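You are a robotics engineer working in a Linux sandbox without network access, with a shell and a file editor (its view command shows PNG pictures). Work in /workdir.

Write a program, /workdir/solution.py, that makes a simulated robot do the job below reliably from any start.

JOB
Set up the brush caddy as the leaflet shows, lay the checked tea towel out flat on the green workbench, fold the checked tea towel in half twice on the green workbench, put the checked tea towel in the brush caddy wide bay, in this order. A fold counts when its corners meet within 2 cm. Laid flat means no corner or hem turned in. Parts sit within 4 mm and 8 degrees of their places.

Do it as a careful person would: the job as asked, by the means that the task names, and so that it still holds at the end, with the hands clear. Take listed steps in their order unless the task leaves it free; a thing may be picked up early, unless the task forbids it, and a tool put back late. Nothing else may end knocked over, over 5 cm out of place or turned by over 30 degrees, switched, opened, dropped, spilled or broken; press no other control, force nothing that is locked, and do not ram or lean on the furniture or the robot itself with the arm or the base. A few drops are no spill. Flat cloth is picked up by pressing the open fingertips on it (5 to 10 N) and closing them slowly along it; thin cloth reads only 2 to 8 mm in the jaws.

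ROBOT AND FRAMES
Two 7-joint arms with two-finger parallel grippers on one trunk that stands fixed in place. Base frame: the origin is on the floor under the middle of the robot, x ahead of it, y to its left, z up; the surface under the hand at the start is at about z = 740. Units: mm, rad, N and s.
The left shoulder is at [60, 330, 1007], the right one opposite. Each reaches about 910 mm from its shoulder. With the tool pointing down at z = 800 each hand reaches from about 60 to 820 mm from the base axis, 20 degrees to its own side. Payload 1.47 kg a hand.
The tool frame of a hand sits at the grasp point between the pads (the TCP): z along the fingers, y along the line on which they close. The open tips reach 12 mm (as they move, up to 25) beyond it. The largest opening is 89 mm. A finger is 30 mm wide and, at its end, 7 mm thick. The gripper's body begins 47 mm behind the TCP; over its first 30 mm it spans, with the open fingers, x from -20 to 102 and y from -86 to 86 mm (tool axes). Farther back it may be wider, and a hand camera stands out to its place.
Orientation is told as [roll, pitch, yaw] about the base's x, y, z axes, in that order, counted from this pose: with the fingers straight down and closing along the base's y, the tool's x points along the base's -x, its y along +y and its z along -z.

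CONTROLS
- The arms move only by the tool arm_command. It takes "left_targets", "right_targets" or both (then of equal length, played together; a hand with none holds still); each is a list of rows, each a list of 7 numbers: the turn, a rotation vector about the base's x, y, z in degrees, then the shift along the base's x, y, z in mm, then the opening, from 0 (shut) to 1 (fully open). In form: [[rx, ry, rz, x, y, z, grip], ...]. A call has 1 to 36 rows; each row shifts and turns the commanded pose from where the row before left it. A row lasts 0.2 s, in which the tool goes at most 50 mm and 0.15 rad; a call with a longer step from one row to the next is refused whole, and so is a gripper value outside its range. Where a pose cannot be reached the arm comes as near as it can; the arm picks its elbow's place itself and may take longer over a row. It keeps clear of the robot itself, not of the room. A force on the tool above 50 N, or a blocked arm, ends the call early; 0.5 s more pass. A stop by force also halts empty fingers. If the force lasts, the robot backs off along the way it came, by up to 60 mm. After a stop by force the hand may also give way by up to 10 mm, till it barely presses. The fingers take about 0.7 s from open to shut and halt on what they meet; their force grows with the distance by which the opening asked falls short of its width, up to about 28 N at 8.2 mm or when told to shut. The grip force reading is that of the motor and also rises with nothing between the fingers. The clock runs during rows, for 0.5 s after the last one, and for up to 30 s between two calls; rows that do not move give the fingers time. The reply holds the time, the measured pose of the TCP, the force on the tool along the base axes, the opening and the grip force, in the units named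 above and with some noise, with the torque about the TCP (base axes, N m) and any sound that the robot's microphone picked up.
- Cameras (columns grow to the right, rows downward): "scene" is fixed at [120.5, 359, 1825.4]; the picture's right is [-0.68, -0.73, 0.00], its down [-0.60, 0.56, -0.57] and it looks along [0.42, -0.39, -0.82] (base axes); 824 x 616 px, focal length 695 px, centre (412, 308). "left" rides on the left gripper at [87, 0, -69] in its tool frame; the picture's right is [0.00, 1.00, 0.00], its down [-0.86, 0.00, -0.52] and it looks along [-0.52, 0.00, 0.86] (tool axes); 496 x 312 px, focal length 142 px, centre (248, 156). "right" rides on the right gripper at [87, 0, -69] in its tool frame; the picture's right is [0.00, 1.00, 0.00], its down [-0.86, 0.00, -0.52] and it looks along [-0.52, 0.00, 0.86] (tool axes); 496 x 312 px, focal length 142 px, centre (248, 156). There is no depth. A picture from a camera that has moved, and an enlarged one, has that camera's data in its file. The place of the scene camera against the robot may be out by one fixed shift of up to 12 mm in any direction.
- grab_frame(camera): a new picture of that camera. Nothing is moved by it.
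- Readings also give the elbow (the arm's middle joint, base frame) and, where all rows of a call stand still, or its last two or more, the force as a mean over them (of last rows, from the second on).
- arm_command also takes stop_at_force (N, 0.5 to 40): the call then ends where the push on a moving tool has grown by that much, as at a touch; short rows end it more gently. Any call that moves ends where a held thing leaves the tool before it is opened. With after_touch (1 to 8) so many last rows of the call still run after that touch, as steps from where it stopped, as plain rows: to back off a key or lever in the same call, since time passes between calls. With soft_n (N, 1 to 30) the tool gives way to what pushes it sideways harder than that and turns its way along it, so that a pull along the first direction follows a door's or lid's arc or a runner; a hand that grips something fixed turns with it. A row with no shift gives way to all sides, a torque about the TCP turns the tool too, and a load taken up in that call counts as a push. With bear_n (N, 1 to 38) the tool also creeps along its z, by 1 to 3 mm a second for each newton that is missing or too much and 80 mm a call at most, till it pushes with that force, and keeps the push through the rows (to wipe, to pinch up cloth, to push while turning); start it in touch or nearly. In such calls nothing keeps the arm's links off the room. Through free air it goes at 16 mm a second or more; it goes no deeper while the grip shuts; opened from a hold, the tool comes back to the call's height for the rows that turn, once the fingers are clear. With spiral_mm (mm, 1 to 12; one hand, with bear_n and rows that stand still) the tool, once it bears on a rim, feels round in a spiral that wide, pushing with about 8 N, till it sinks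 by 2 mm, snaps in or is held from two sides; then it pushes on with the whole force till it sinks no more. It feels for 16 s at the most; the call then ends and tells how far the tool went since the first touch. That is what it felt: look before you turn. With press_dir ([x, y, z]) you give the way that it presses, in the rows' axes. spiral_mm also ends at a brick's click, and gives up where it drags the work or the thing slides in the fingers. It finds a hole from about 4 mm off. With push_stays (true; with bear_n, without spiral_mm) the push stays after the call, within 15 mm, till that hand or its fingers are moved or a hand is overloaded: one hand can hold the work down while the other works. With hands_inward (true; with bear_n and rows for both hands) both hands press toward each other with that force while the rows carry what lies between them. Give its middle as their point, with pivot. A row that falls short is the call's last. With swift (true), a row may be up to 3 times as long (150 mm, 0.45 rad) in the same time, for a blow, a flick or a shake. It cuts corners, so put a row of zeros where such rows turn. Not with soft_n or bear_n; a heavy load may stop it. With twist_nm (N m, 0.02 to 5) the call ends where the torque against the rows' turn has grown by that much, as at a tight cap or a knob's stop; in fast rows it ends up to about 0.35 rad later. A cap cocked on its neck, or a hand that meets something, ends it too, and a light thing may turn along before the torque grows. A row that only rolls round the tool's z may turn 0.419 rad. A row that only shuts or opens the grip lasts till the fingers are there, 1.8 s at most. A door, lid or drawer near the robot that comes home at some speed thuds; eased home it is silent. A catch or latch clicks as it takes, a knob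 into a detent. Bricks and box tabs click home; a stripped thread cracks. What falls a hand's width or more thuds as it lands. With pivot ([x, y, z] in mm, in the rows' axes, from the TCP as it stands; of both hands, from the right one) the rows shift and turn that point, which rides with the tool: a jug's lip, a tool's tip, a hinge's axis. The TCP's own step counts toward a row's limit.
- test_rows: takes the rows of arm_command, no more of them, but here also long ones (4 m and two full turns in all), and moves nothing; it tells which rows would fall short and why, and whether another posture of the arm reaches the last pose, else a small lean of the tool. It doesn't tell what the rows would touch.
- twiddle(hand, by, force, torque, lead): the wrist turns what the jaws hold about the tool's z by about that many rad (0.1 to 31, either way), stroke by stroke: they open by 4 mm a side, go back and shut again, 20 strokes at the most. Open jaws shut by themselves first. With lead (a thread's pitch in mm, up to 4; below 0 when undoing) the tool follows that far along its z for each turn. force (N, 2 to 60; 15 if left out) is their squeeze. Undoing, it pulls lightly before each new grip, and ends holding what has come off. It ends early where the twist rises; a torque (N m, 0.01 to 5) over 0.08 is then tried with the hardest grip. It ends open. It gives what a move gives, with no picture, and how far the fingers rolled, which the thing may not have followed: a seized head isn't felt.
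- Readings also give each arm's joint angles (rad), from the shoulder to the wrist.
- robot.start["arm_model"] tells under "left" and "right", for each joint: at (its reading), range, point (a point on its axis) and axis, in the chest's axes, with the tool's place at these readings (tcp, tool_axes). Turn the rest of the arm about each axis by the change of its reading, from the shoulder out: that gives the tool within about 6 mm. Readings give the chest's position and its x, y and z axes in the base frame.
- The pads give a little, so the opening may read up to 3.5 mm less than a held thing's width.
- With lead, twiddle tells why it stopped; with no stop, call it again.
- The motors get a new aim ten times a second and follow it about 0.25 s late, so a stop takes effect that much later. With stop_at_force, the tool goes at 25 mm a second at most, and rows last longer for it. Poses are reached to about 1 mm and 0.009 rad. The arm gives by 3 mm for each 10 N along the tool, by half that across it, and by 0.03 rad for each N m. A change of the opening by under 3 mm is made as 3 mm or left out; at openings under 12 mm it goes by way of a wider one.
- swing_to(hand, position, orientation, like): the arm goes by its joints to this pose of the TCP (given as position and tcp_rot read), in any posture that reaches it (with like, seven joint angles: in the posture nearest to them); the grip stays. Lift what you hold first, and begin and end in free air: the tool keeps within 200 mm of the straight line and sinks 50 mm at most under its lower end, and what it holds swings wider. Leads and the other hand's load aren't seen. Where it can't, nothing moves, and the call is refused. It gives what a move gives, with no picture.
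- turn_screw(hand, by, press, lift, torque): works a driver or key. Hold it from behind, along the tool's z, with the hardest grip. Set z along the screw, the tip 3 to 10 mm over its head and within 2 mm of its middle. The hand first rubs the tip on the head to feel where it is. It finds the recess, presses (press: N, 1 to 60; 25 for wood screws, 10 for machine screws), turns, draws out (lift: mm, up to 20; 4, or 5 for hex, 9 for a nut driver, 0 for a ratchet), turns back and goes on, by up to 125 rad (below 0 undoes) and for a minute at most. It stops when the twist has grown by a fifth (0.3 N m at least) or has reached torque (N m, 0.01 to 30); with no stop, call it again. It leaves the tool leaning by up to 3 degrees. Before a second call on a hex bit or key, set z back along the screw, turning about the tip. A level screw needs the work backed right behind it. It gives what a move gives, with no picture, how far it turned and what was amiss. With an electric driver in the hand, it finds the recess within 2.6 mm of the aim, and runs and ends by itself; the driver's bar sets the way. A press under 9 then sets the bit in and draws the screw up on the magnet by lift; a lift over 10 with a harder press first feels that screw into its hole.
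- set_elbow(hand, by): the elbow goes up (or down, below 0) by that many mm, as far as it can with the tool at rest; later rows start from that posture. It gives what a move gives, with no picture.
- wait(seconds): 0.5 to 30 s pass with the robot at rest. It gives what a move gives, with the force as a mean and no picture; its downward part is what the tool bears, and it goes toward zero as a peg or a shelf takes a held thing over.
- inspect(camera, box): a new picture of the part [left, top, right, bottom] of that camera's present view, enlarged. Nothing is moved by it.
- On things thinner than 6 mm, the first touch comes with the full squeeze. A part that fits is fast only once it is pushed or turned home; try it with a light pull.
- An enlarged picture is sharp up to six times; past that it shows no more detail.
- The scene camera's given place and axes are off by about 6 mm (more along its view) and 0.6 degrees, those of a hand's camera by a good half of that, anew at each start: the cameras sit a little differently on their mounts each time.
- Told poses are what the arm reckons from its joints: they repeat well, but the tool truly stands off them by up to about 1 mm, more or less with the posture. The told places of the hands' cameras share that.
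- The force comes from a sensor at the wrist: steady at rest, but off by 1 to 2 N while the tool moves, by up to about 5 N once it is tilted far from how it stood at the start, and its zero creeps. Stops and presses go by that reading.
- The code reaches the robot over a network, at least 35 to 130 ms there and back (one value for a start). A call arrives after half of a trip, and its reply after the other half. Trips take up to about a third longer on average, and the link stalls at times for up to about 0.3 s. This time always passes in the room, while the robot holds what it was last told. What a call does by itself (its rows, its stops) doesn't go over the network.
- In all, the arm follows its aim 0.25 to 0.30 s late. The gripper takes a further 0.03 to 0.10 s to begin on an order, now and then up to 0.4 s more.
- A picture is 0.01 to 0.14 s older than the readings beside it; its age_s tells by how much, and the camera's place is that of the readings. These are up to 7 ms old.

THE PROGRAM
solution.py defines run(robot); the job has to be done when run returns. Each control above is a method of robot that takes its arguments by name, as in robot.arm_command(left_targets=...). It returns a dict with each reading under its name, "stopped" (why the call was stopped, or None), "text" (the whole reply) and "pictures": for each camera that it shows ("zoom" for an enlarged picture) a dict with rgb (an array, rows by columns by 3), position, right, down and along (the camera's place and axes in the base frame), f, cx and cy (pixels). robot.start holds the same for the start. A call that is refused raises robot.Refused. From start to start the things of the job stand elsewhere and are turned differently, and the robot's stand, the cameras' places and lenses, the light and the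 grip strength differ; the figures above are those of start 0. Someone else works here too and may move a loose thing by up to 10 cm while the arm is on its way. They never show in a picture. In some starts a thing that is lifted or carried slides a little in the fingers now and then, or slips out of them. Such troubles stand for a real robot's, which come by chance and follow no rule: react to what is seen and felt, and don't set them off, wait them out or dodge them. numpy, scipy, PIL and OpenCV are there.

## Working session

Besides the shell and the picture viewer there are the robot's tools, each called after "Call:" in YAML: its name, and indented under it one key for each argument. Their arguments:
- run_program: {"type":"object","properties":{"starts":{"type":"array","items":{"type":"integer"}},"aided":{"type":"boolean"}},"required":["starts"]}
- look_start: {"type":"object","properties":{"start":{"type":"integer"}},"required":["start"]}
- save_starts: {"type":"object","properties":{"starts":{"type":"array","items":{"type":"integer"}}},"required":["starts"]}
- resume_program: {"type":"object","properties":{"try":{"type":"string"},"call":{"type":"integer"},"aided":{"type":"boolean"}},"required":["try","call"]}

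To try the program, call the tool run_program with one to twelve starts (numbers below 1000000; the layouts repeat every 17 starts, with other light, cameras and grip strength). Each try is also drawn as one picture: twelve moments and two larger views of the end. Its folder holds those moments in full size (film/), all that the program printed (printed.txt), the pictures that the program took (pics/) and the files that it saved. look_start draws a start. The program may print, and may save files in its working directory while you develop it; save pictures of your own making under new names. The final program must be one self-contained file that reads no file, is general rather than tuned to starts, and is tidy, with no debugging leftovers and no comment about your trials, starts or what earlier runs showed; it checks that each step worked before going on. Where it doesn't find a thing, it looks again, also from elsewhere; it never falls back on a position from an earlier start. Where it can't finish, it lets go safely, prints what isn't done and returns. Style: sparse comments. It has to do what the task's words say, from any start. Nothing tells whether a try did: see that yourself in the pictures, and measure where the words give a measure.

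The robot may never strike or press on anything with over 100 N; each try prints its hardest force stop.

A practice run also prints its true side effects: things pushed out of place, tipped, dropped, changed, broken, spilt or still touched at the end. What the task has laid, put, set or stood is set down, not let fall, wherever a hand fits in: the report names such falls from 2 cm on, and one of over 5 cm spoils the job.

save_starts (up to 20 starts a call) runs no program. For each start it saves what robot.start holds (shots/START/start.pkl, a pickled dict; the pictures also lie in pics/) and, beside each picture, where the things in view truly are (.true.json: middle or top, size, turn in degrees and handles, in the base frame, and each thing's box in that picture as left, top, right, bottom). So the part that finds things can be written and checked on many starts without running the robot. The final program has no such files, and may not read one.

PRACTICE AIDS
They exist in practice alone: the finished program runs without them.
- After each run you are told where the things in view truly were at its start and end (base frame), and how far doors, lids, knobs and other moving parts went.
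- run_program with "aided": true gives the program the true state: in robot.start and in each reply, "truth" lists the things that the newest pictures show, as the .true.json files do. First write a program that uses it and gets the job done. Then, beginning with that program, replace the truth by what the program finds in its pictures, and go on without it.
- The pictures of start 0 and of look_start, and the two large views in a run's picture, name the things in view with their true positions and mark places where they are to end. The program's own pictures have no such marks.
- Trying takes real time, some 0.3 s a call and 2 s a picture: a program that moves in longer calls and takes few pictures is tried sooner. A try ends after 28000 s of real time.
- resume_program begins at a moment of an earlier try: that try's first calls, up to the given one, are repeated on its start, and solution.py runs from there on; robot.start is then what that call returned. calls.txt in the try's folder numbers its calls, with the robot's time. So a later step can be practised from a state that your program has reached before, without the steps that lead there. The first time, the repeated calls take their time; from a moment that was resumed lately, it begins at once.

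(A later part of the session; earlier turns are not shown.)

```bash
cd /workdir && for s in 0 7 13 4; do echo "== $s"; grep -E "^(MOVE|PICK|PUT|SHORT|CHECK|PRESS|FOOT)" runs/077_start$s/log.txt | grep -A3 -E "^PICK .*brush" | grep -v "^--" | cut -c1-150; grep "^CHECK" runs/077_start$s/log.txt | tail -7 | head -6| cut -c1-130; done; grep -n "BRUSHES\|TUBES =\|STICK =" src/35_things.py
```

```text
== 0
PICK blue brush 0.68 [1.3, -0.5, 0.0] [0.3, -0.8, 100.0] miss [1.6, 1.3, 0.0] tilt 0 yaw -89.0
PUT blue brush 0.71 [-0.6, 0.7] 0.17 miss [1.2, -0.4, 0.7] tilt 0 yaw -134.0
SHORT [-0.1, -0.2, 0.8]
CHECK blue brush 0.58 [-0.4, 1.3, -0.9] [-1.8, 3.2, 99.9] miss [2.0, -1.7, -0.3] tilt 0 yaw -134.0
PICK yellow brush 0.63 [-0.0, -0.7, 0.0] [0.6, -0.5, 100.0] miss [0.9, 0.5, 0.0] tilt 0 yaw -89.0
PUT yellow brush 0.98 [0.2, -0.2] -0.09 miss [0.4, 0.0, -1.5] tilt 0 yaw -119.0
SHORT [0.6, -0.6, -0.6]
CHECK yellow brush 0.53 [1.5, -2.2, 1.9] [0.5, -1.3, 100.0] miss [1.0, 1.9, -0.4] tilt 0 yaw -119.0
PICK red brush 0.54 [1.2, -0.2, -0.0] [-1.2, -0.0, 100.0] miss [1.3, 1.0, -0.0] tilt 0 yaw -89.0
PUT red brush 0.79 [-0.2, -0.6] -0.31 miss [0.1, 0.9, 0.2] tilt 0 yaw -74.0
SHORT [0.3, -0.5, 0.2]
CHECK red brush 0.68 [0.5, 0.7, 1.5] [1.0, 0.6, 100.0] miss [0.3, 0.8, -0.4] tilt 0 yaw -75.0
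CHECK blue brush 0.61 [-1.7, 2.9, -0.8] [-0.1, 0.7, 100.0] miss [1.3, -2.8, -1.5] tilt 0 yaw -134.0
CHECK yellow brush 0.48 [0.1, -2.3, 0.3] [-0.2, 3.5, 99.9] miss [0.2, 0.7, -1.5] tilt 0 yaw -120.0
CHECK red brush 0.6 [0.3, -0.0, -2.3] [0.2, 0.5, 100.0] miss [0.1, 0.3, -1.5] tilt 0 yaw -75.0
CHECK paste stick 0.29 [-1.6, 1.8, -2.2] [-1.2, -1.0, 100.0] miss [1.5, -1.8, -1.5] tilt 0 yaw -119.0
CHECK paste stick 0.33 [1.4, 0.8, -1.2] [-0.5, -0.6, 100.0] miss [-0.6, -0.2, -1.5] tilt 0 yaw 139.0
CHECK paste stick 0.6 [-0.2, -0.3, -0.4] [0.0, 0.9, 100.0] miss [1.3, 0.3, -1.5] tilt 0 yaw 21.0
== 7
PICK blue brush 0.59 [1.9, -0.5, 0.0] [-1.4, 1.0, 100.0] miss [2.3, -0.1, 0.0] tilt 0 yaw -88.0
PUT blue brush 0.75 [-0.5, 0.1] 0.07 miss [-0.1, -0.5, 0.0] tilt 0 yaw -133.0
SHORT [0.1, -0.5, -1.5]
CHECK blue brush 0.61 [-0.1, -0.6, 0.8] [-0.3, -0.2, 100.0] miss [0.7, -0.7, 1.0] tilt 0 yaw -133.0
PICK yellow brush 0.47 [2.3, -0.9, 0.0] [-1.2, 0.9, 100.0] miss [1.5, -0.8, 0.0] tilt 0 yaw -88.0
PUT yellow brush 0.98 [0.4, 0.1] -0.06 miss [-0.0, -1.1, -1.0] tilt 0 yaw -118.0
SHORT [0.9, -0.8, -1.2]
CHECK yellow brush 0.5 [1.6, -1.1, 1.3] [-0.2, -0.5, 100.0] miss [-0.0, -0.5, 1.1] tilt 0 yaw -118.0
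PICK red brush 0.57 [0.7, 0.1, 0.0] [-0.0, -0.4, 100.0] miss [0.8, 0.5, 0.0] tilt 0 yaw -88.0
PUT red brush 0.85 [-1.2, 0.2] 0.12 miss [-0.1, -0.1, -1.3] tilt 0 yaw -103.0
SHORT [0.2, 0.2, -1.9]
CHECK red brush 0.58 [-1.6, -1.3, 2.7] [-0.9, -0.4, 100.0] miss [2.9, 0.9, -0.0] tilt 2 yaw -103.0
CHECK blue brush 0.59 [-1.1, 0.4, -0.7] [-1.7, 0.3, 100.0] miss [1.3, -0.5, 0.4] tilt 0 yaw -133.0
CHECK yellow brush 0.54 [-0.3, 2.0, -0.7] [-1.7, -2.0, 100.0] miss [0.3, -0.0, -0.6] tilt 0 yaw -117.0
CHECK red brush 0.58 [-5.0, 0.3, -0.5] [-0.7, -0.1, 100.0] miss [5.3, 0.4, -0.6] tilt 0 yaw -102.0
CHECK paste stick 0.33 [-1.5, -0.3, -2.0] [-1.9, -2.0, 100.0] miss [1.0, 0.6, 0.4] tilt 0 yaw -117.0
CHECK paste stick 0.34 [-1.9, -0.9, -1.0] [-1.3, -2.5, 100.0] miss [2.0, 1.0, -0.6] tilt 0 yaw 93.0
CHECK paste stick 0.56 [-1.6, -0.1, -0.4] [-1.1, 0.6, 100.0] miss [2.0, 0.4, -0.6] tilt 0 yaw 17.0
== 13
PICK blue brush 0.51 [0.7, 1.0, 0.1] [-2.4, -0.7, 100.0] miss [0.1, 0.4, 0.1] tilt 0 yaw -90.0
PUT blue brush 0.89 [-0.3, 0.7] -0.09 miss [-1.3, -1.7, -0.8] tilt 0 yaw -74.0
SHORT [0.2, 0.2, -1.9]
CHECK blue brush 0.38 [2.8, 2.9, -0.4] [-3.5, -2.1, 99.9] miss [-1.8, -2.3, 1.2] tilt 0 yaw -74.0
PICK yellow brush 0.52 [0.6, -0.5, 0.0] [-0.1, -0.2, 100.0] miss [0.4, -0.8, 0.0] tilt 0 yaw -90.0
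PUT yellow brush 0.91 [-0.1, -0.6] 0.12 miss [0.0, -0.2, 0.1] tilt 0 yaw -105.0
SHORT [-0.6, 0.0, -1.6]
CHECK yellow brush 0.52 [-1.1, -0.7, -1.9] [-2.8, 3.0, 99.9] miss [2.1, -1.0, 0.9] tilt 0 yaw -105.0
PICK red brush 0.43 [-0.1, -0.7, 0.1] [-0.2, -0.3, 100.0] miss [-0.2, -0.1, 0.1] tilt 0 yaw -90.0
PUT red brush 0.62 [-0.3, 0.5] -0.2 miss [0.7, -0.0, -0.7] tilt 0 yaw -60.0
SHORT [-0.2, -0.7, -1.5]
CHECK red brush 0.34 [0.5, 0.7, -0.8] [-3.0, -3.3, 99.9] miss [0.1, 0.4, 0.9] tilt 0 yaw -60.0
CHECK blue brush 0.58 [1.4, 2.1, -0.1] [-0.1, -0.3, 100.0] miss [-2.2, -2.5, 1.5] tilt 0 yaw -74.0
CHECK yellow brush 0.54 [-1.9, -0.7, 0.1] [-0.0, 1.6, 100.0] miss [1.9, -0.6, 1.5] tilt 0 yaw -105.0
CHECK red brush 0.56 [-0.3, 0.2, 0.3] [-0.4, -1.5, 100.0] miss [-0.1, 0.3, 1.5] tilt 0 yaw -60.0
CHECK paste stick 0.58 [1.2, 0.9, 0.8] [-0.5, 1.0, 100.0] miss [-1.9, -1.5, 1.5] tilt 0 yaw 164.0
CHECK paste stick 0.42 [0.9, 1.2, 1.1] [-1.4, 2.0, 100.0] miss [-0.8, -1.7, 1.5] tilt 0 yaw 101.0
CHECK paste stick 0.5 [-0.1, -1.2, 2.0] [0.1, 1.4, 100.0] miss [0.3, 0.2, 1.5] tilt 0 yaw -127.0
== 4
PICK blue brush 0.66 [1.2, -0.3, 0.0] [-0.3, -0.4, 100.0] miss [0.5, -0.6, 0.0] tilt 0 yaw -91.0
PUT blue brush 0.75 [-0.5, 0.2] 0.06 miss [-0.1, -1.5, 0.5] tilt 1 yaw -137.0
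SHORT [-0.1, -0.2, 0.1]
CHECK blue brush 0.53 [0.1, -0.2, -1.0] [-1.9, 3.7, 99.9] miss [0.3, -1.8, 0.0] tilt 0 yaw -136.0
PICK yellow brush 0.6 [1.1, -0.1, 0.0] [0.3, -0.1, 100.0] miss [-0.1, -0.6, 0.0] tilt 0 yaw -91.0
PUT yellow brush 0.96 [0.2, 0.2] -0.06 miss [-0.7, -0.5, -1.2] tilt 0 yaw -137.0
SHORT [-0.3, 0.5, -0.8]
CHECK yellow brush 0.44 [-0.2, -0.9, -0.8] [-1.9, 3.1, 99.9] miss [0.4, -0.9, 0.0] tilt 0 yaw -137.0
PICK red brush 0.46 [2.6, 1.2, 0.0] [-1.9, -0.4, 100.0] miss [1.2, 0.7, 0.0] tilt 0 yaw -92.0
PUT red brush 0.82 [1.2, 0.3] 0.11 miss [0.9, 0.0, -0.5] tilt 1 yaw -77.0
SHORT [0.2, 1.0, -0.8]
CHECK red brush 0.6 [1.1, 1.8, 1.8] [-0.5, 0.2, 100.0] miss [0.7, -0.7, 0.1] tilt 0 yaw -76.0
CHECK blue brush 0.63 [-1.2, 1.2, -1.0] [-0.7, 0.5, 100.0] miss [1.9, -1.3, 0.1] tilt 0 yaw -136.0
CHECK yellow brush 0.54 [-1.1, 0.6, -1.1] [-0.9, 0.6, 100.0] miss [0.9, -0.4, 0.1] tilt 0 yaw -137.0
CHECK red brush 0.63 [-0.4, 0.1, -1.2] [-0.2, 0.6, 100.0] miss [0.8, -0.4, 0.1] tilt 0 yaw -76.0
CHECK paste stick 0.31 [-0.6, 0.6, -0.6] [-0.1, -0.0, 100.0] miss [1.3, -1.3, 0.1] tilt 0 yaw 56.0
CHECK paste stick 0.29 [-0.5, 0.6, 0.4] [1.1, -0.5, 100.0] miss [0.3, -0.3, 0.1] tilt 0 yaw -125.0
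CHECK paste stick 0.52 [2.1, 0.4, 0.5] [-1.6, 0.9, 100.0] miss [-1.8, -0.4, 0.1] tilt 0 yaw -161.0
173:TUBES = [Rod(f"{colour} tube", 15, ((0, 75, colour),), bore=12) for colour in ("blue", "yellow", "red")]
174:BRUSHES = [Rod(f"{colour} brush", 8.3, ((0, 90, colour), (90, 114, None), (114, 130, "wood")))
176:STICK = Rod("paste stick", 12.5, ((0, 12, "green"), (12, 58, "pale"), (58, 82, "green")))
```

```bash
cd /workdir; ls; wc -l src/*.py exp/g0.py exp/v1.py exp/v2.py; cat exp/g0.py exp/v1.py exp/v2.py
```

```text
build.py
cl.sh
devlib.py
exp
last.sh
lastn.sh
mock.py
mock2.py
montage.py
pics
r.sh
rows.py
runs
seats.py
seq.py
shots
solution.py
src
start0
t_kin.py
tmp
tops.py
tops.sh
    73 src/00_head.py
    71 src/01_dev.py
   143 src/05_view.py
    62 src/10_kin.py
   237 src/20_motion.py
    98 src/30_seen.py
   304 src/35_things.py
    71 src/40_vantage.py
   130 src/45_scene.py
   134 src/50_grasp.py
   287 src/55_assembly.py
    74 src/57_room.py
   177 src/60_towel_seen.py
   226 src/70_towel.py
   195 src/75_spread.py
    75 src/80_fold.py
    16 exp/g0.py
    13 exp/v1.py
     4 exp/v2.py
  2390 total
def guard(fn):
    def run(robot):
        try: fn(robot)
        except Exception as e:
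            import traceback
            print("FAILED",repr(e)); log("FAILED",repr(e)); log(traceback.format_exc())
    return run
def begin(robot):
    if robot.start['clock']>1:
        rig,S,R=load_state(robot); robot.start['pictures']={k:robot.grab_frame(camera=k)['pictures'][k] for k in ('left','right')}
    else:
        rig=Rig(robot); S=Scene(rig); A=Assembly(S); R=Room(S)
        print("LEFT", A.run())
        R.make(); save_state(S,R)
    return rig,S,R,Towel(S)
def opened(): return TRUTH['checked tea towel']['lies_open']
def close(T,xy,h=230):
    hand=T.right; T.rise(hand,150); eye=at(xy,BENCH+h); hand.travel(*hand.leaning(*eye_at(eye,tool(180,-13)),eye)); TRUTH['tag']='close'
    zoom(hand,at(xy,BENCH)+grid([-90,90],[-100,100],0),5); TRUTH['tag']=''; true_towel()
def say(label):
    t=TRUTH['checked tea towel']; C=np.array(t['own_corners']); D=np.linalg.norm(C[:,None]-C,axis=-1)[np.triu_indices(4,1)]
    print(label,t['lies_open'],D.round().astype(int).tolist(),(C[:,2]-740).round().astype(int).tolist()); log("SAY",label,t['lies_open'],D.round().astype(int).tolist(),(C[:,2]-740).round().astype(int).tolist())
def finish(rig,S,R,T,cl):
    say('flat')
    mark('fold1'); T.fold_across(cl); cl=T.look(); say('fold1 %d %d'%cl.box()[2:])
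    mark('spin'); c,along,_,_=cl.box(); T.turn_round(c,180-heading(along)); cl=T.look(); say('spin %d %d'%cl.box()[2:])
    mark('fold2'); T.fold_again(cl); cl=T.look(); close(T,cl.centre); say('fold2 %d %d'%cl.box()[2:])
    mark('restore'); T.push_aside(cl,S.caddy.xy[1]-R.moved['caddy']-185); R.restore(); T.park_left(); cl=T.look(); say('before')
    mark('stow'); T.stow(cl); close(T,S.caddy.point([Caddy.BAY,0,0])[:2],330); say('stowed')
@guard
def run(robot):
    rig,S,R,T=begin(robot); TRUTH['until']=rig.reply['clock']+560
    finish(rig,S,R,T,T.spread())
```

```bash
cd /workdir; cat src/60_towel_seen.py src/70_towel.py
```

```text
# ---------------------------------------------------------------- seeing the towel

class Plan:
    """Pictures laid out on a level plane at 1 mm a pixel; rows run along -x and columns along -y."""

    def __init__(self, views, low, high, z):
        self.origin = np.array(high, float)
        rows, cols = np.ceil(self.origin - low).astype(int)
        self.xy = self.origin - np.stack(np.mgrid[:rows, :cols], -1)
        points = np.concatenate([self.xy, np.full((rows, cols, 1), z)], -1)
        total, weight = np.zeros((rows, cols, 3), np.float32), np.zeros((rows, cols), np.float32)
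        for view in views:
            uv = view.project(points).astype(np.float32)
            border = np.minimum(uv, np.float32([view.width - 1, view.height - 1]) - uv).min(-1)
            w = np.clip(border / 10, 0, 1)
            total += w[..., None] * cv2.remap(view.rgb, uv[..., 0], uv[..., 1], cv2.INTER_LINEAR)
            weight += w
        self.seen = weight > 0.05
        self.rgb = total / np.maximum(weight, 1e-3)[..., None]

    def sample(self, image, xy):
        index = self.origin - np.asarray(xy, float)
        return ndimage.map_coordinates(image, [index[..., 0], index[..., 1]], order=1, mode="nearest")


def disc(radius):
    return cv2.getStructuringElement(cv2.MORPH_ELLIPSE, (2 * radius + 1,) * 2)


def fit_line(points):
    centre = points.mean(0)
    _, s, vt = np.linalg.svd(points - centre, full_matrices=False)
    along = vt[0] * np.sign(vt[0] @ (points[-1] - points[0]))
    return centre, along, s[1] / np.sqrt(len(points))


def crossing(p, u, q, v):
    return p + u * np.linalg.solve(np.array([u, -v]).T, q - p)[0]


class Corner:
    def __init__(self, tip, hems, score):
        self.tip, self.hems, self.score = tip, hems, score
        self.inward = unit(hems[0] + hems[1])


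class Cloth:
    """The towel as seen from above: its outline and the corners that lie free."""

    def __init__(self, plan, allowed):
        self.plan = plan
        green, self.blue = chroma(cv2.GaussianBlur(plan.rgb, (0, 0), 0.8))
        allowed = allowed & plan.seen
        bench = allowed & (green > 0.6 * np.percentile(green[allowed], 70))
        level, cast = np.median(green[bench]), np.median(self.blue[bench])
        self.grey = np.log(cv2.GaussianBlur(plan.rgb[..., 0], (0, 0), 0.8) + 6)
        checks = self.blue - ndimage.median_filter(self.blue[::4, ::4], 9).repeat(4, 0).repeat(4, 1)[
            :green.shape[0], :green.shape[1]] > 0.22
        mask = allowed & (green < 0.42 * level) & (self.blue > cast - 0.75)
        mask = cv2.morphologyEx(np.uint8(mask), cv2.MORPH_OPEN, disc(2))
        labels, n = ndimage.label(cv2.morphologyEx(mask, cv2.MORPH_CLOSE, disc(2)))
        votes = np.bincount(labels[checks & (ndimage.binary_erosion(mask, iterations=3))], minlength=n + 1)
        votes[0] = 0
        self.found = votes.max() > 150
        if not self.found:
            return
        self.mask = ndimage.binary_fill_holes(labels == votes.argmax())
        self.area = float(self.mask.sum())
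        self.centre = plan.xy[self.mask].mean(0)
        self.outline = self.trace()
        self.corners = self.find_corners()

    def trace(self):
        """The outline, anticlockwise, a point each millimetre."""
        contour = max(cv2.findContours(np.uint8(self.mask), cv2.RETR_EXTERNAL, cv2.CHAIN_APPROX_NONE)[0], key=len)
        points = ndimage.gaussian_filter1d(self.plan.origin - contour[:, 0, ::-1], 1.5, axis=0, mode="wrap")
        if cv2.contourArea(np.float32(points), True) < 0:
            points = points[::-1]
        points = np.vstack([points, points[:1]])
        run = np.r_[0, np.cumsum(np.linalg.norm(np.diff(points, axis=0), axis=1))]
        steps = np.arange(0, run[-1], 1.0)
        return np.stack([np.interp(steps, run, points[:, 0]), np.interp(steps, run, points[:, 1])], 1)

    def weave(self, tip, hems, size=30):
        """How well the checks near a corner run along its two hems, from -1 to 1."""
        a, b = np.mgrid[3:size + 3, 3:size + 3]
        patch = self.plan.sample(self.grey, tip + a[..., None] * hems[0] + b[..., None] * hems[1])
        slope = np.gradient(patch, axis=0) + 1j * np.gradient(patch, axis=1)
        return float(np.real(slope ** 4 / (np.abs(slope) ** 2 + 1e-9)).sum() / (np.abs(slope) ** 2).sum())

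    def find_corners(self):
        line, n = self.outline, len(self.outline)
        before, after = line - np.roll(line, 12, 0), np.roll(line, -12, 0) - line
        bend = np.degrees(np.arctan2(before[:, 0] * after[:, 1] - before[:, 1] * after[:, 0], (before * after).sum(1)))
        corners = []
        for i in np.flatnonzero((bend > 50) & (bend == ndimage.maximum_filter1d(bend, 25, mode="wrap"))):
            (p, u, e0), (q, v, e1) = (fit_line(line[(i + s * np.arange(4, 30)) % n]) for s in (1, -1))
            angle = np.degrees(np.arccos(u @ v))
            if not 45 < angle < 130:
                continue
            tip = crossing(p, u, q, v)
            score = self.weave(tip, (u, v)) - abs(angle - 90) / 70 - 0.2 * (e0 + e1) - max(0, norm(tip - line[i]) - 3) / 12
            corners.append(Corner(tip if norm(tip - line[i]) < 6 else line[i], (u, v), score))
        return sorted(corners, key=lambda c: -c.score)

    def corner_near(self, xy, within):
        near = [c for c in self.corners if norm(c.tip - xy) < within]
        return max(near, key=lambda c: c.score - norm(c.tip - xy) / (2 * within)) if near else None

    def point(self, way):
        """The tip that lies farthest that way, and the direction from it into the cloth."""
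        tip = self.outline[np.argmax(self.outline @ way)]
        corner = self.corner_near(tip, 12)
        if corner and corner.score > -0.4:
            return corner.tip, corner.inward
        return tip, unit(self.plan.xy[self.mask & (np.linalg.norm(self.plan.xy - tip, axis=-1) < 45)].mean(0) - tip)

    def ends(self):
        """Two ends that lie far apart, true corners if there are such; the left one first."""
        far = self.farthest_from(self.farthest_from(self.centre))
        ends = [c for c in self.corners if c.score > -0.6]
        for way in np.outer([1, -1], unit(far - self.farthest_from(far))):
            tip, inward = self.point(way)
            ends.append(Corner(tip, [inward] * 2, -0.7))
        pair = max(((a, b) for a in ends for b in ends), key=lambda p: norm(p[0].tip - p[1].tip) + 40 * (p[0].score + p[1].score))
        return sorted(pair, key=lambda c: c.tip[0] / 3 - c.tip[1])

    def box(self):
        """The middle, the long direction (to the left), the length and the width of the rectangle round it."""
        centre, size, angle = cv2.minAreaRect(np.float32(self.outline))
        along = direction(angle + 90 * (size[1] > size[0]))
        return np.array(centre), along * np.sign(along[1]), max(size), min(size)

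    def quad(self):
        """The four lines that fit the outline, as their crossings: far left, near left, near right, far right."""
        n = len(self.outline)
        ends = [np.argmax(self.outline @ direction(heading(self.box()[1]) % 90 // 45 * -90 + heading(self.box()[1]) % 90 + a))
                for a in (45, 135, 225, 315)]
        sides = []
        for a, b in zip(ends, np.roll(ends, -1)):
            length = max((b - a) % n, 10)
            sides.append(fit_line(self.outline[(a + np.arange(length // 10, length - length // 10)) % n])[:2])
        return np.array([crossing(*sides[k - 1], *sides[k]) if abs(sides[k - 1][1] @ sides[k][1]) < 0.9 else self.outline[ends[k]]
                         for k in range(4)])

    @property
    def axes(self):
        """The directions of the weave: the one that is nearest to ahead, and the one to its left."""
        slope = (np.gradient(self.grey, axis=0) + 1j * np.gradient(self.grey, axis=1))[ndimage.binary_erosion(self.mask, iterations=4)]
        ahead = direction(np.degrees(np.angle((slope ** 4 / (np.abs(slope) ** 2 + 1e-9)).sum())) / 4)
        return ahead, perp(ahead)

    def four(self):
        """The likeliest corners of a towel that lies open: far left, near left, near right, far right."""
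        corners = []
        for angle in heading(self.axes[0]) + np.array([45, 135, 225, 315]):
            way = direction(angle)
            tip, inward = self.point(way)
            near = [c for c in self.corners if c.score > -0.5 and (tip - c.tip) @ way < 35 and c.inward @ way < -0.5
                    and unit(c.tip - self.centre) @ way > 0.9]
            corners.append(near[0] if near else Corner(tip, [inward] * 2, -1.0))
        return corners

    def frame(self):
        """The corners of the rectangle round it that runs along the weave, in the same order."""
        axes = np.array(self.axes)
        (near, right), (far, left) = np.percentile(self.outline @ axes.T, [1, 99], axis=0)
        return np.array([[far, left], [near, left], [near, right], [far, right]]) @ axes

    def nearest_to(self, xy):
        return self.outline[np.argmin(np.linalg.norm(self.outline - xy, axis=1))]

    def farthest_from(self, xy):
        return self.outline[np.argmax(np.linalg.norm(self.outline - xy, axis=1))]



# ---------------------------------------------------------------- handling cloth

LOW = BENCH + 26
DOWN = [0, 0, -1]


def standing(hand, xy, R):
    """The pose, leant as far as the reach needs, in which the lowest edge of the shut fingertips is on the bench at xy."""
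    pose = None, R
    for _ in range(3):
        edge = sum(half * axis * np.clip(-8 * axis[2], -1, 1) for half, axis in ((15, pose[1][:, 0]), (7, pose[1][:, 1])))
        pose = hand.tip_pose(at(xy, BENCH - 3) - edge, R, 50)
    if not hand.reaches(*pose):
        raise Failed("the towel is out of reach")
    return pose


def facing(hand, xy, yaw):
    """Of the two yaws that close along the same line, the one that is farther from the wrist's stop."""
    return yaw + 180 * (abs(wrap(yaw - hand.bearing(xy))) < 90)


class Handling:
    """Moves for cloth in the free part of the bench, between the caddy and the right wall."""

    def __init__(self, scene):
        self.scene, self.rig, self.left, self.right = scene, scene.rig, scene.rig.left, scene.rig.right
        self.wall, self.back = scene.left_edge - 1190, scene.front + 400
        if scene.leaflet:
            edge = scene.leaflet.point(grid(0, np.linspace(-210, 210, 22), 0))
            self.back = np.min(edge[(edge[:, 1] < Room.SIDE) & (edge[:, 1] > -620), 0], initial=scene.front + 600)
        # Where the near left corner of the open towel belongs.
        self.home = np.array([max(scene.front + 25, np.clip(self.back - 360, 262, 285)), Room.SIDE - 55])
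        log("SITE", self.home, self.back)  # DEV

    def view(self, xy, height, side):
        hand, scene = self.right, self.scene
        self.rise(hand, 150)
        hand.grip = FULL_OPENING
        eye = at(xy, BENCH + height)
        hand.travel(*hand.leaning(*eye_at(eye, tool(180, -13)), eye))
        plan = Plan(panorama(hand), (scene.front - 10, self.wall + 15), (self.home[0] + 440, side), BENCH + 2)
        cloth = Cloth(plan, (plan.xy[..., 0] > scene.front + 2) & ~np.any([t.covers(plan.xy, 3) for t in scene.furniture()], 0))
        note_cloth(cloth)  # DEV
        return cloth

    def look(self, offset=(150, -200), height=450):
        """The towel from above; where it does not show, from other places."""
        for shift, side in (((0, 0), 10), ((90, -120), 10), ((60, 130), 260)):
            cloth = self.view(self.home + offset + shift, height, Room.SIDE + side)
            if cloth.found:
                return cloth
            self.let_go()
            height = 450
        raise Failed("the towel is not to be seen")

    def rise(self, hand, height):
        if hand.p[2] < BENCH + height - 5:
            hand.move(hand.leaning(at(hand.p, BENCH + height), hand.R, hand.p))

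    def stance(self, hand, places, yaws, opening):
        """An orientation with the fingertips level with each other, in which the hand can work at the places."""
        blocks, points = self.scene.obstacles(), gripper(opening)
        for pitch in sorted(range(-45, 46, 3), key=abs):
            for yaw in yaws:
                R = tool(hand.allows(places[0], yaw), pitch)
                if all(clearance(at(xy, LOW) + points @ R.T, blocks) > 5 and hand.reaches(at(xy, LOW - 8), R)
                       and hand.reaches(at(xy, LOW + 40), R) for xy in places):
                    return R
        raise Failed("the towel is out of reach")

    def hover(self, hand, xy, R, opening):
        self.rise(hand, 125)
        hand.grip = opening
        above = hand.leaning(at(xy, LOW + 100), R, at(xy, LOW + 100))
        carry(hand, above, self.scene.obstacles())
        if hand is self.right and not -0.1 < hand.q[2] < 0.8:
            hand.swing(*above, 0.4)

    def touch(self, hand, xy, R, height=12):
        if hand.move((at(xy, LOW + height), R)) or norm(hand.p[:2] - xy) > 8:
            raise Failed("the hand did not get to the towel")
        hand.shift([0, 0, -height - 22], stop_at_force=2.5)

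    def gather(self, hand, force):
        hand.play([hand.row()] * 2 + hand.grip_rows(0, int(hand.grip / 7.2)) + [hand.row()], bear_n=force, press_dir=DOWN)
        log("PINCH", hand.side, hand.tip, hand.yaw, np.degrees(norm(split_pose(hand.R)[0])), hand.opening, hand.read("grip_force"))  # DEV
        hand.shift(10 * UP)

    def pinch(self, hand, xy, yaw, inward, opening=36, force=5, height=12):
        """Gathers a ridge between the fingertips; a narrow, light pinch takes the top layer alone."""
        R = self.stance(hand, [xy, xy + 15 * inward], [yaw], opening)
        self.hover(hand, xy, R, opening)
        xy = xy + inward * min(np.degrees(norm(split_pose(R)[0])), 7)
        for n in range(3):
            self.touch(hand, xy + 4 * n * inward, R, height)
            self.gather(hand, force + 1.5 * n)
            if hand.opening > 1.4:
                return
            hand.set_grip(opening + 10 * n + 10)
        raise Failed("the fingers missed the towel")

    def pinch_corner(self, hand, corner, height=12):
        """Pinches a ridge that runs out to the tip."""
        xy = corner.tip + 24 * corner.inward
        self.pinch(hand, xy, facing(hand, xy, heading(corner.inward)), corner.inward, height=height)

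    def pinch_hem(self, hand, tip, along, across):
        """Pinches a ridge that runs along one hem of a corner."""
        xy = tip + 24 * along + 22 * across
        self.pinch(hand, xy, facing(hand, xy, heading(along)), along, 38)

    def pinch_layers(self, hand, xy, R, least, most):
        """Pinches again and again until the jaws read what two layers do."""
        p, R = standing(hand, xy, R)
        self.hover(hand, p[:2], R, 50)
        for opening, force in ((50, 9), (50, 9), (56, 11), (50, 9), (62, 11)):
            hand.grip = opening
            self.touch(hand, p[:2], R, 20)
            self.gather(hand, force)
            if least < hand.opening < most:
                return
            hand.shift(-10 * UP)
            hand.play([hand.row()] + hand.grip_rows(opening, opening // 9) + [hand.row()], bear_n=force, press_dir=DOWN)
            hand.shift(30 * UP)
        raise Failed("the fingers do not get both layers")

    def release(self, *hands, smooth=False):
        """Sets the pinches down; the opening fingers may smooth them out."""
        for hand in hands if smooth else ():
            hand.shift([0, 0, LOW - 8 - hand.p[2]], speed=20, stop_at_force=2.5)
            hand.play([hand.row()] + hand.grip_rows(36, 4) + [hand.row()], bear_n=3, press_dir=DOWN)
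        self.rig.play({h: h.grip_rows(36, 1 if smooth else 3) + self.withdrawal(h) for h in hands})

    def withdrawal(self, hand):
        top = hand.p + 50 * (UP - hand.R[:, 2])
        return hand.rows(hand.p + 10 * (UP - hand.R[:, 2]), hand.leaning(top, hand.R, top))

    def park_left(self):
        hand = self.left
        if hand.p[1] < 0:
            hand.move(hand.leaning(at(hand.p, max(hand.p[2], BENCH + 250)), hand.R, hand.p))
            hand.travel(*hand.pose([400, 40, BENCH + 320], 110))

    def shake(self, *hands):
        self.rig.play({h: [h.row([0, 0, 110]), h.row([0, 0, -110])] * 3 + [h.row()] * 3 for h in hands}, swift=True)
        self.check_hold(*hands)

    def check_hold(self, *hands):
        if any(hand.opening < 0.5 for hand in hands):
            raise Failed("the towel slipped out")

    def pair(self, grips, span, ahead, height, back=0.0, aside=-18):
        """Places for the fingertips of both hands, counted from home; back swings the fingers toward the robot."""
        x, y = self.home + [ahead, aside]
        return [(np.array([x, y - offset, BENCH + height]), turn([0, 1, 0], back) @ R) for offset, R in zip((0, span), grips)]

    def lift(self, stop, height=110):
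        left, right = self.left, self.right
        apart = unit(at(right.p - left.p, 0))
        self.rig.together([(h.tip + height * UP + s * 0.07 * height * apart, h.R) for h, s in ((left, 1), (right, -1))], stop)
        self.check_hold(left, right)

    def stretch(self, grips, most):
        """Draws what both hands hold taut along y, with room to shake it; returns the span."""
        left, right = self.left, self.right
        by = np.array([0, norm(left.tip - right.tip) - most, 0])
        self.rig.play({left: left.rows(left.tip_pose(left.tip, grips[0], 125)),
                       right: right.rows((right.p, right.tip_pose(right.tip + 0.8 * by, grips[1], 125)[1]))})
        if not right.shift(by, speed=20, stop_at_force=3):
            raise Failed("the towel slipped out")
        right.shift([0, 8, 0])
        log("SPAN", norm(left.tip - right.tip))  # DEV
        return norm(left.tip - right.tip)

    def draw_on(self, grips, span, height, ahead, aside=-18):
        """Lets the hanging cloth down before the bench and draws it on over the edge, which combs it out."""
        edge = self.scene.front - 25 - self.home[0]
        for stops, speed in ((((edge + 60, height, 20), (edge, height, 25), (edge, 60, 25)), 30),
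                             (((edge + 70, 34, 15), (ahead - 12, 18, 5), (ahead, 9, 5)), 25)):
            self.rig.together(*[self.pair(grips, span, *stop, aside) for stop in stops], speed=speed)
            spy(self, "drawn")  # DEV
            self.check_hold(self.left, self.right)

    def rub(self, tracks, height=25):
        """Presses shut fingertips on the cloth and takes it along tracks, each a list of (place, orientation)."""
        rows = {}
        for hand, track in tracks.items():
            poses = [standing(hand, xy, R) for xy, R in track]
            self.hover(hand, poses[0][0][:2], poses[0][1], 0)
            self.touch(hand, poses[0][0][:2], poses[0][1], height)
            log("RUB", hand.side, [int(np.degrees(norm(split_pose(R)[0]))) for _, R in poses])  # DEV
            steps = [(b[0] - a[0], np.degrees(rotvec(b[1] @ a[1].T))) for a, b in zip(poses, poses[1:])]
            rows[hand] = [hand.row()] + [hand.row(shift, spin * min(1, 8 / (norm(spin) + 1e-9))) for shift, spin in steps] + [hand.row()]
        self.rig.play(rows, bear_n=4, press_dir=DOWN)
        self.rig.play({hand: self.withdrawal(hand) for hand in tracks})
        self.park_left()

    def turn_round(self, centre, angle):
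        """Turns the cloth by about a quarter, with two fingertips, and brings its middle to the middle of the site."""
        goal, tracks = self.home + [155, -155], {}
        for hand, side, yaw in ((self.left, 1, 135), (self.right, -1, 225)):
            tracks[hand] = [(centre + s * (goal - centre) + side * 110 * direction(107 + angle * (s - 0.5)), tool(yaw + angle * (s - 0.5)))
                            for s in np.linspace(0, 1, 23)]
        self.rub(tracks)

    def let_go(self):
        """Sets down whatever is held, on the bench."""
        holding = [hand for hand in (self.left, self.right) if hand.grip == 0 and hand.opening > 0.5]
        for hand in (self.left, self.right):
            if hand not in holding:
                hand.set_grip(36)
                self.rise(hand, 150)
        if self.left not in holding:
            self.park_left()
        elif self.right not in holding:
            self.right.travel(*self.right.pose(at(self.home + [100, -400], BENCH + 300), 225))
        if holding:
            middle = np.mean([hand.tip for hand in holding], 0)
            place = self.home + [170, -150 if self.right in holding else -40]
            for shift in (at(place, middle[2]) - middle, (BENCH + 25 - middle[2]) * UP):
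                self.rig.play({hand: hand.rows(hand.tip_pose(hand.tip + shift, hand.R), speed=30) for hand in holding})
            self.release(*holding)
        self.park_left()
```

```bash
cd /workdir; cat src/75_spread.py src/80_fold.py
```

```text
# ---------------------------------------------------------------- laying the towel flat

WIDTH, LENGTH = 300.0, 312.0


class Spreading(Handling):
    def in_left_reach(self, xy):
        return norm(xy - self.left.chain.shoulder[:2]) < 790

    def draw_out(self, ends):
        """Draws the ends of the heap apart; if the left hand cannot do its part, the right one brings it nearer."""
        length = norm(ends[0].tip - ends[1].tip)
        hands = (self.left, self.right) if self.in_left_reach(ends[0].tip) and length > 170 else (self.right,)
        tracks = {}
        for hand, end, aside, inward in zip(hands, ends, (0, min(length + 110, 380)), (-90, 90)):
            start, goal = end.tip + 12 * end.inward, self.home + [110, -5 - aside]
            yaw, swing = facing(hand, start, heading(end.inward)), np.clip(wrap(inward - heading(end.inward)), -45, 45)
            tracks[hand] = [(start + s * (goal - start), tool(yaw + s * swing)) for s in np.linspace(0, 1, 16)]
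        self.rub(tracks, 35)
        return len(hands) == 2

    def hang(self, grips, most):
        span = min(norm(self.left.tip - self.right.tip), most - 60)
        self.lift(self.pair(grips, span, 110, 325))
        span = self.stretch(grips, most)
        self.shake(self.left, self.right)
        spy(self, "hung")  # DEV
        return span

    def unfurl(self, ends):
        """Hangs the towel from two ends; from a diagonal it is laid down as a triangle and taken by a third corner."""
        left, right = self.left, self.right
        self.pinch_corner(right, ends[1], 25)
        if ends[0].score > -0.3:
            self.pinch_hem(left, ends[0].tip, *sorted(ends[0].hems, key=lambda hem: -hem[0]))
        else:
            self.pinch_corner(left, ends[0], 25)
        grips = tool(120), tool(90)
        span = self.hang(grips, 430)
        if span > 310:
            far = min(300, self.back - 45 - self.home[0])
            self.rig.together(*[self.pair(grips, span - 6, *stop)
                                for stop in ((far, 230), (far - 105, 165), (far - 255, 42), (far - 280, 12))])
            self.release(right)
            head = left.tip[:2]
            cloth = self.look((170, -260), 340)
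            tip, inward = cloth.point(unit(perp(cloth.farthest_from(head) - head)))
            if not 190 < norm(tip - head) < 320:
                raise Failed("no corner came free")
            corner = cloth.corner_near(tip, 5)
            hems = corner.hems if corner and corner.score > -0.4 else [direction(heading(inward) + a) for a in (45, -45)]
            self.pinch_hem(right, tip, *sorted(hems, key=lambda hem: -hem[1]))
            mark("open")  # DEV
            span = self.hang((tool(90), tool(90)), 340)
        self.draw_on((tool(90), tool(90)), span, 325, min(287, self.back - 55 - self.home[0]))
        self.release(right, left, smooth=True)
        self.park_left()

    def stroke(self, hand, corner, tip, inward):
        """Where a hand begins and ends when it drags a corner to a new tip and direction."""
        start, end = corner.tip + 34 * corner.inward, tip + 34 * inward
        yaws = sorted((heading(corner.inward) + side for side in (-90, 90)), key=lambda yaw: abs(wrap(yaw - hand.bearing(start) + 180)))
        R = self.stance(hand, [start, end, end - 24 * inward], yaws, 48)
        goal = turn(UP, np.clip(wrap(heading(inward) - heading(corner.inward)), -40, 40)) @ R
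        return start, R, end, goal if hand.reaches(at(end - 24 * inward, LOW), goal) else R, inward

    def smooth(self, strokes):
        """Drags corners to their places and strokes them out: one finger holds the cloth while the other opens."""
        for hand, (start, R, *_) in strokes.items():
            self.hover(hand, start, R, 0)
            self.touch(hand, start, R, 25)
        n = max(len(hand.path((at(end, hand.p[2]), R), speed=10, spin=5)) for hand, (_, _, end, R, _) in strokes.items())
        rows = {}
        for hand, (_, _, end, R, inward) in strokes.items():
            rows[hand] = [hand.row()] + [hand.row(at(end - hand.p[:2], 0) / n, np.degrees(rotvec(R @ hand.R.T)) / n)] * n
            outward = -at(unit(R[:2, 1]), 0) * np.sign(R[:2, 1] @ inward)
            for hand.grip in np.linspace(0, 48, 7)[1:]:
                rows[hand].append(hand.row(4 * outward))
            rows[hand] += [hand.row()] * 2
        self.rig.play(rows, bear_n=4, press_dir=DOWN)
        self.rig.play({hand: self.withdrawal(hand) for hand in strokes})
        self.park_left()

    def smooth_hem(self, cloth, far):
        """Draws the far or the near hem out to the towel's full size."""
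        corners, (ahead, aside) = cloth.four(), cloth.axes
        ends, others, out = (corners[::3], corners[1:3], ahead) if far else (corners[1:3], corners[::3], -ahead)
        depth = max(np.mean([c.tip @ out for c in others]) + LENGTH, *(c.tip @ out for c in ends)) + 4
        if far:
            depth += max(self.home[0] - 10 - np.mean([c.tip[0] for c in others]), 0)
        middle, jobs = np.mean([c.tip @ aside for c in corners]), []
        for corner, side in zip(ends, (aside, -aside)):
            goal = depth * out + max(middle * (side @ aside) + WIDTH / 2 + 7, corner.tip @ side) * side
            goal[0] = np.clip(goal[0], min(corner.tip[0], max(self.scene.front + 10, 240)),
                              max(corner.tip[0], min(self.back - 35, self.home[0] + 325)))
            jobs.append((corner, goal, -unit(side + out)))
            log("SMOOTH", far, corner.tip, goal, corner.score)  # DEV
        try:
            strokes = [{self.right: self.stroke(self.right, *jobs[1]), self.left: self.stroke(self.left, *jobs[0])}]
        except Failed:
            strokes = [{self.right: self.stroke(self.right, *job)} for job in jobs]
        for stroke in strokes:
            self.smooth(stroke)

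    def iron(self, cloth):
        """Pushes the near corners over the bench's edge and draws them back with the fingertips low over them,
        so that the edge opens what is tucked under."""
        frame, tracks = cloth.frame(), {}
        for hand, corner, side in ((self.left, frame[1], 1), (self.right, frame[2], -1)):
            near = cloth.outline[cloth.outline[:, 0] < corner[0] + 70]
            y = side * np.max(side * near[:, 1], initial=side * corner[1] - 80) - 21 * side
            fold = cloth.outline[np.abs(cloth.outline[:, 1] - y) < 7, 0].min()
            depth = np.clip(fold - corner[0], 20, 60) + 22
            out = np.linspace(fold + depth, self.scene.front + 7, 12)
            back = np.linspace(out[-1], out[-1] + 2 * depth - 15, 12)
            tracks[hand] = [(np.array([x, y]), tool(180, 7)) for x in np.r_[out, [out[-1]] * 3, back]]
            log("IRON", hand.side, fold, y, depth)  # DEV
        self.rub(tracks, 35)

    def brush(self, fold, goal):
        """Glides a fingertip outward just over the cloth, which opens what is folded on top."""
        hand, out = self.right, unit(goal - fold)
        start, end = fold - (norm(goal - fold) + 24) * out, goal + 4 * out
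        yaw = facing(hand, start, heading(out) + 90)
        R = self.stance(hand, [start, end], [yaw, yaw + 180], 0)
        self.hover(hand, start, R, 0)
        self.touch(hand, start, R, 25)
        hand.shift(2.5 * UP)
        hand.move(at(end, hand.p[2]), speed=8)
        hand.shift(-6 * UP, stop_at_force=2.5)
        hand.play(self.withdrawal(hand))

    def tidy(self, cloth, done):
        """The next small repair on a towel that lies nearly open; returns its name, or None if none is left."""
        frame, corners = cloth.frame(), cloth.four()
        gaps = [norm(cloth.nearest_to(xy) - xy) for xy in frame]
        bad = [corner.score < -0.3 and gap > 7 for corner, gap in zip(corners, gaps)]
        log("GAPS", np.array(gaps), bad)  # DEV
        last = done[-1] if done else "iron"
        if len(done) > 9 or done.count("failed") > 1:
            return None
        if last in ("iron", "turn") and (last == "iron" or cloth.area < 0.85 * WIDTH * LENGTH):
            mark("far")  # DEV
            self.smooth_hem(cloth, True)
            return "far"
        if any(bad) and "brush" not in done:
            mark("brush")  # DEV
            for xy in frame[bad]:
                self.brush(cloth.nearest_to(xy), xy)
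            return "brush"
        if not any(bad) and "near" not in done[-2:]:
            mark("near")  # DEV
            self.smooth_hem(cloth, False)
            return "near"
        if (bad[1] or bad[2]) and "iron" not in done[-2:] or "turn" in done[-2:] and "iron" not in done[-2:]:
            mark("iron")  # DEV
            self.iron(cloth)
            return "iron"
        mark("turn")  # DEV
        self.turn_round(cloth.centre, (90 if bad[0] or bad[1] else -90) - heading(cloth.axes[0]))
        return "turn"

    def spread(self):
        """Returns the towel as seen lying flat."""
        drawn, done = False, []
        for _ in range(40):
            if self.rig.reply["clock"] > TRUTH.get("until", 1e9): break  # DEV
            cloth = self.look()
            share = cloth.area / WIDTH / LENGTH
            try:
                if share > 0.65 or done[-1:] == ["iron"]:
                    scores = [corner.score for corner in cloth.four()]
                    log("FOUR", share, np.array(scores), done)  # DEV
                    if share >= 0.965 and min(scores) > -0.05 or share > 0.945 and min(scores) > -0.2 and len(done) >= 2:
                        return cloth
                    done.append(self.tidy(cloth, done))
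                    if done[-1]:
                        continue
                done, ends = [], cloth.ends()
                log("ENDS", *[v for c in ends for v in (c.tip, c.score)])  # DEV
                if not drawn or not self.in_left_reach(ends[0].tip):
                    mark("draw")  # DEV
                    drawn = self.draw_out(ends)
                    continue
                drawn = False
                mark("tri")  # DEV
                self.unfurl(ends)
            except Failed as trouble:
                log("TROUBLE", trouble)  # DEV
                print(f"Looking again: {trouble}.")
                done.append("failed")
                self.let_go()
        raise Failed("the towel does not lie flat")


# ---------------------------------------------------------------- folding and stowing

class Towel(Spreading):
    def fold_across(self, cloth):
        """Lifts the towel by the middles of its side hems and draws both halves onto the bench together."""
        corners = np.array([corner.tip for corner in cloth.four()])
        left, right = corners[:2].mean(0), corners[2:].mean(0)
        across, grips = unit(right - left), (tool(90), tool(270))
        self.pinch(self.right, right - 17 * across, heading(across), -across, 42, 6)
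        self.pinch(self.left, left + 17 * across, heading(-across), across, 42, 6)
        self.lift(self.pair(grips, norm(right - left) - 60, 130, 182))
        span = self.stretch(grips, 340)
        spy(self, "halves")  # DEV
        self.draw_on(grips, span, 182, 152)
        self.release(self.right, self.left)
        self.park_left()

    def fold_again(self, cloth):
        """The same with the strip, which lies along x."""
        corners = cloth.quad()
        left, right = corners[:2].mean(0), corners[2:].mean(0)
        aside, pitches = unit(left - right), (-30, 10)
        self.pinch_layers(self.right, right + 16 * aside, tool(heading(aside), pitches[1]), 2.9, 4.5)
        self.pinch_layers(self.left, left - 16 * aside, tool(heading(aside), pitches[0]), 1.5, 12)
        grips, span = [tool(90, pitch) for pitch in pitches], norm(self.left.tip - self.right.tip)
        self.lift(self.pair(grips, span, 130, 165, aside=-105), 60)
        spy(self, "quarters")  # DEV
        self.draw_on(grips, span, 165, 148, -105)
        self.release(self.right, self.left)
        self.park_left()

    def push_aside(self, cloth, y):
        """Drags the folded towel to the right of y."""
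        by = y - cloth.outline[:, 1].max()
        if by < 0:
            self.rub({self.right: [(cloth.centre + [0, s * by - 35], tool(180)) for s in np.linspace(0, 1, 16)]})

    def scoop(self, edge, inward, yaw, depth=70):
        """Gathers all layers from an edge: the outer finger sweeps in while the inner one stands on the cloth."""
        hand, opening = self.right, depth + 6
        xy, R = edge + inward * (opening / 2 - 6), turn(at(perp(inward), 0), -3) @ tool(yaw)
        self.hover(hand, xy, R, opening)
        self.touch(hand, xy, R, 20)
        rows = [hand.row()] * 2
        for hand.grip in np.linspace(opening, 14, 13)[1:]:
            rows.append(hand.row(at(inward, 0) * (opening - 14) / 24))
        hand.play(rows + hand.grip_rows(0) + [hand.row()] * 2, bear_n=12, press_dir=DOWN)
        log("SCOOP", hand.opening, hand.p)  # DEV

    def stow(self, cloth):
        """Carries the folded towel by its far edge and draws it into the wide bay, over the near rim."""
        hand, caddy = self.right, self.scene.caddy
        corners, side = cloth.quad(), np.sign(direction(caddy.yaw)[1])
        inward = unit(perp(corners[0] - corners[3]))
        self.scoop((corners[0] + corners[3]) / 2, inward, heading(inward) - 90 * side)
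        bay, away, R = caddy.point([Caddy.BAY, 0, 0])[:2], direction(caddy.yaw - 90 * side), tool(caddy.yaw)

        def over(ahead, height):
            return hand.tip_pose(at(bay + ahead * away, BENCH + height), R)

        hand.move(at(hand.p, BENCH + 200), hand.leaning(at(hand.p, BENCH + 330), hand.R, hand.p), speed=25)
        self.check_hold(hand)
        hand.move(over(-115, 305), over(-115, 130), speed=20)
        self.rig.wait(1.0)
        self.check_hold(hand)
        spy(self, "over bay")  # DEV
        hand.move(over(-115, 100), over(-85, 78), over(-40, 55), over(5, 32), over(18, Caddy.FLOOR + 14), speed=15)
        hand.shift([0, 0, -25], stop_at_force=2.5)
        rows = [hand.row()]
        for hand.grip in np.linspace(14, 60, 7)[1:]:
            rows.append(hand.row(at(away, 0) * 3.8))
        hand.play(rows + [hand.row()], bear_n=4, press_dir=DOWN)
        hand.move(hand.p + 30 * UP, hand.p + 220 * UP, speed=30)
```

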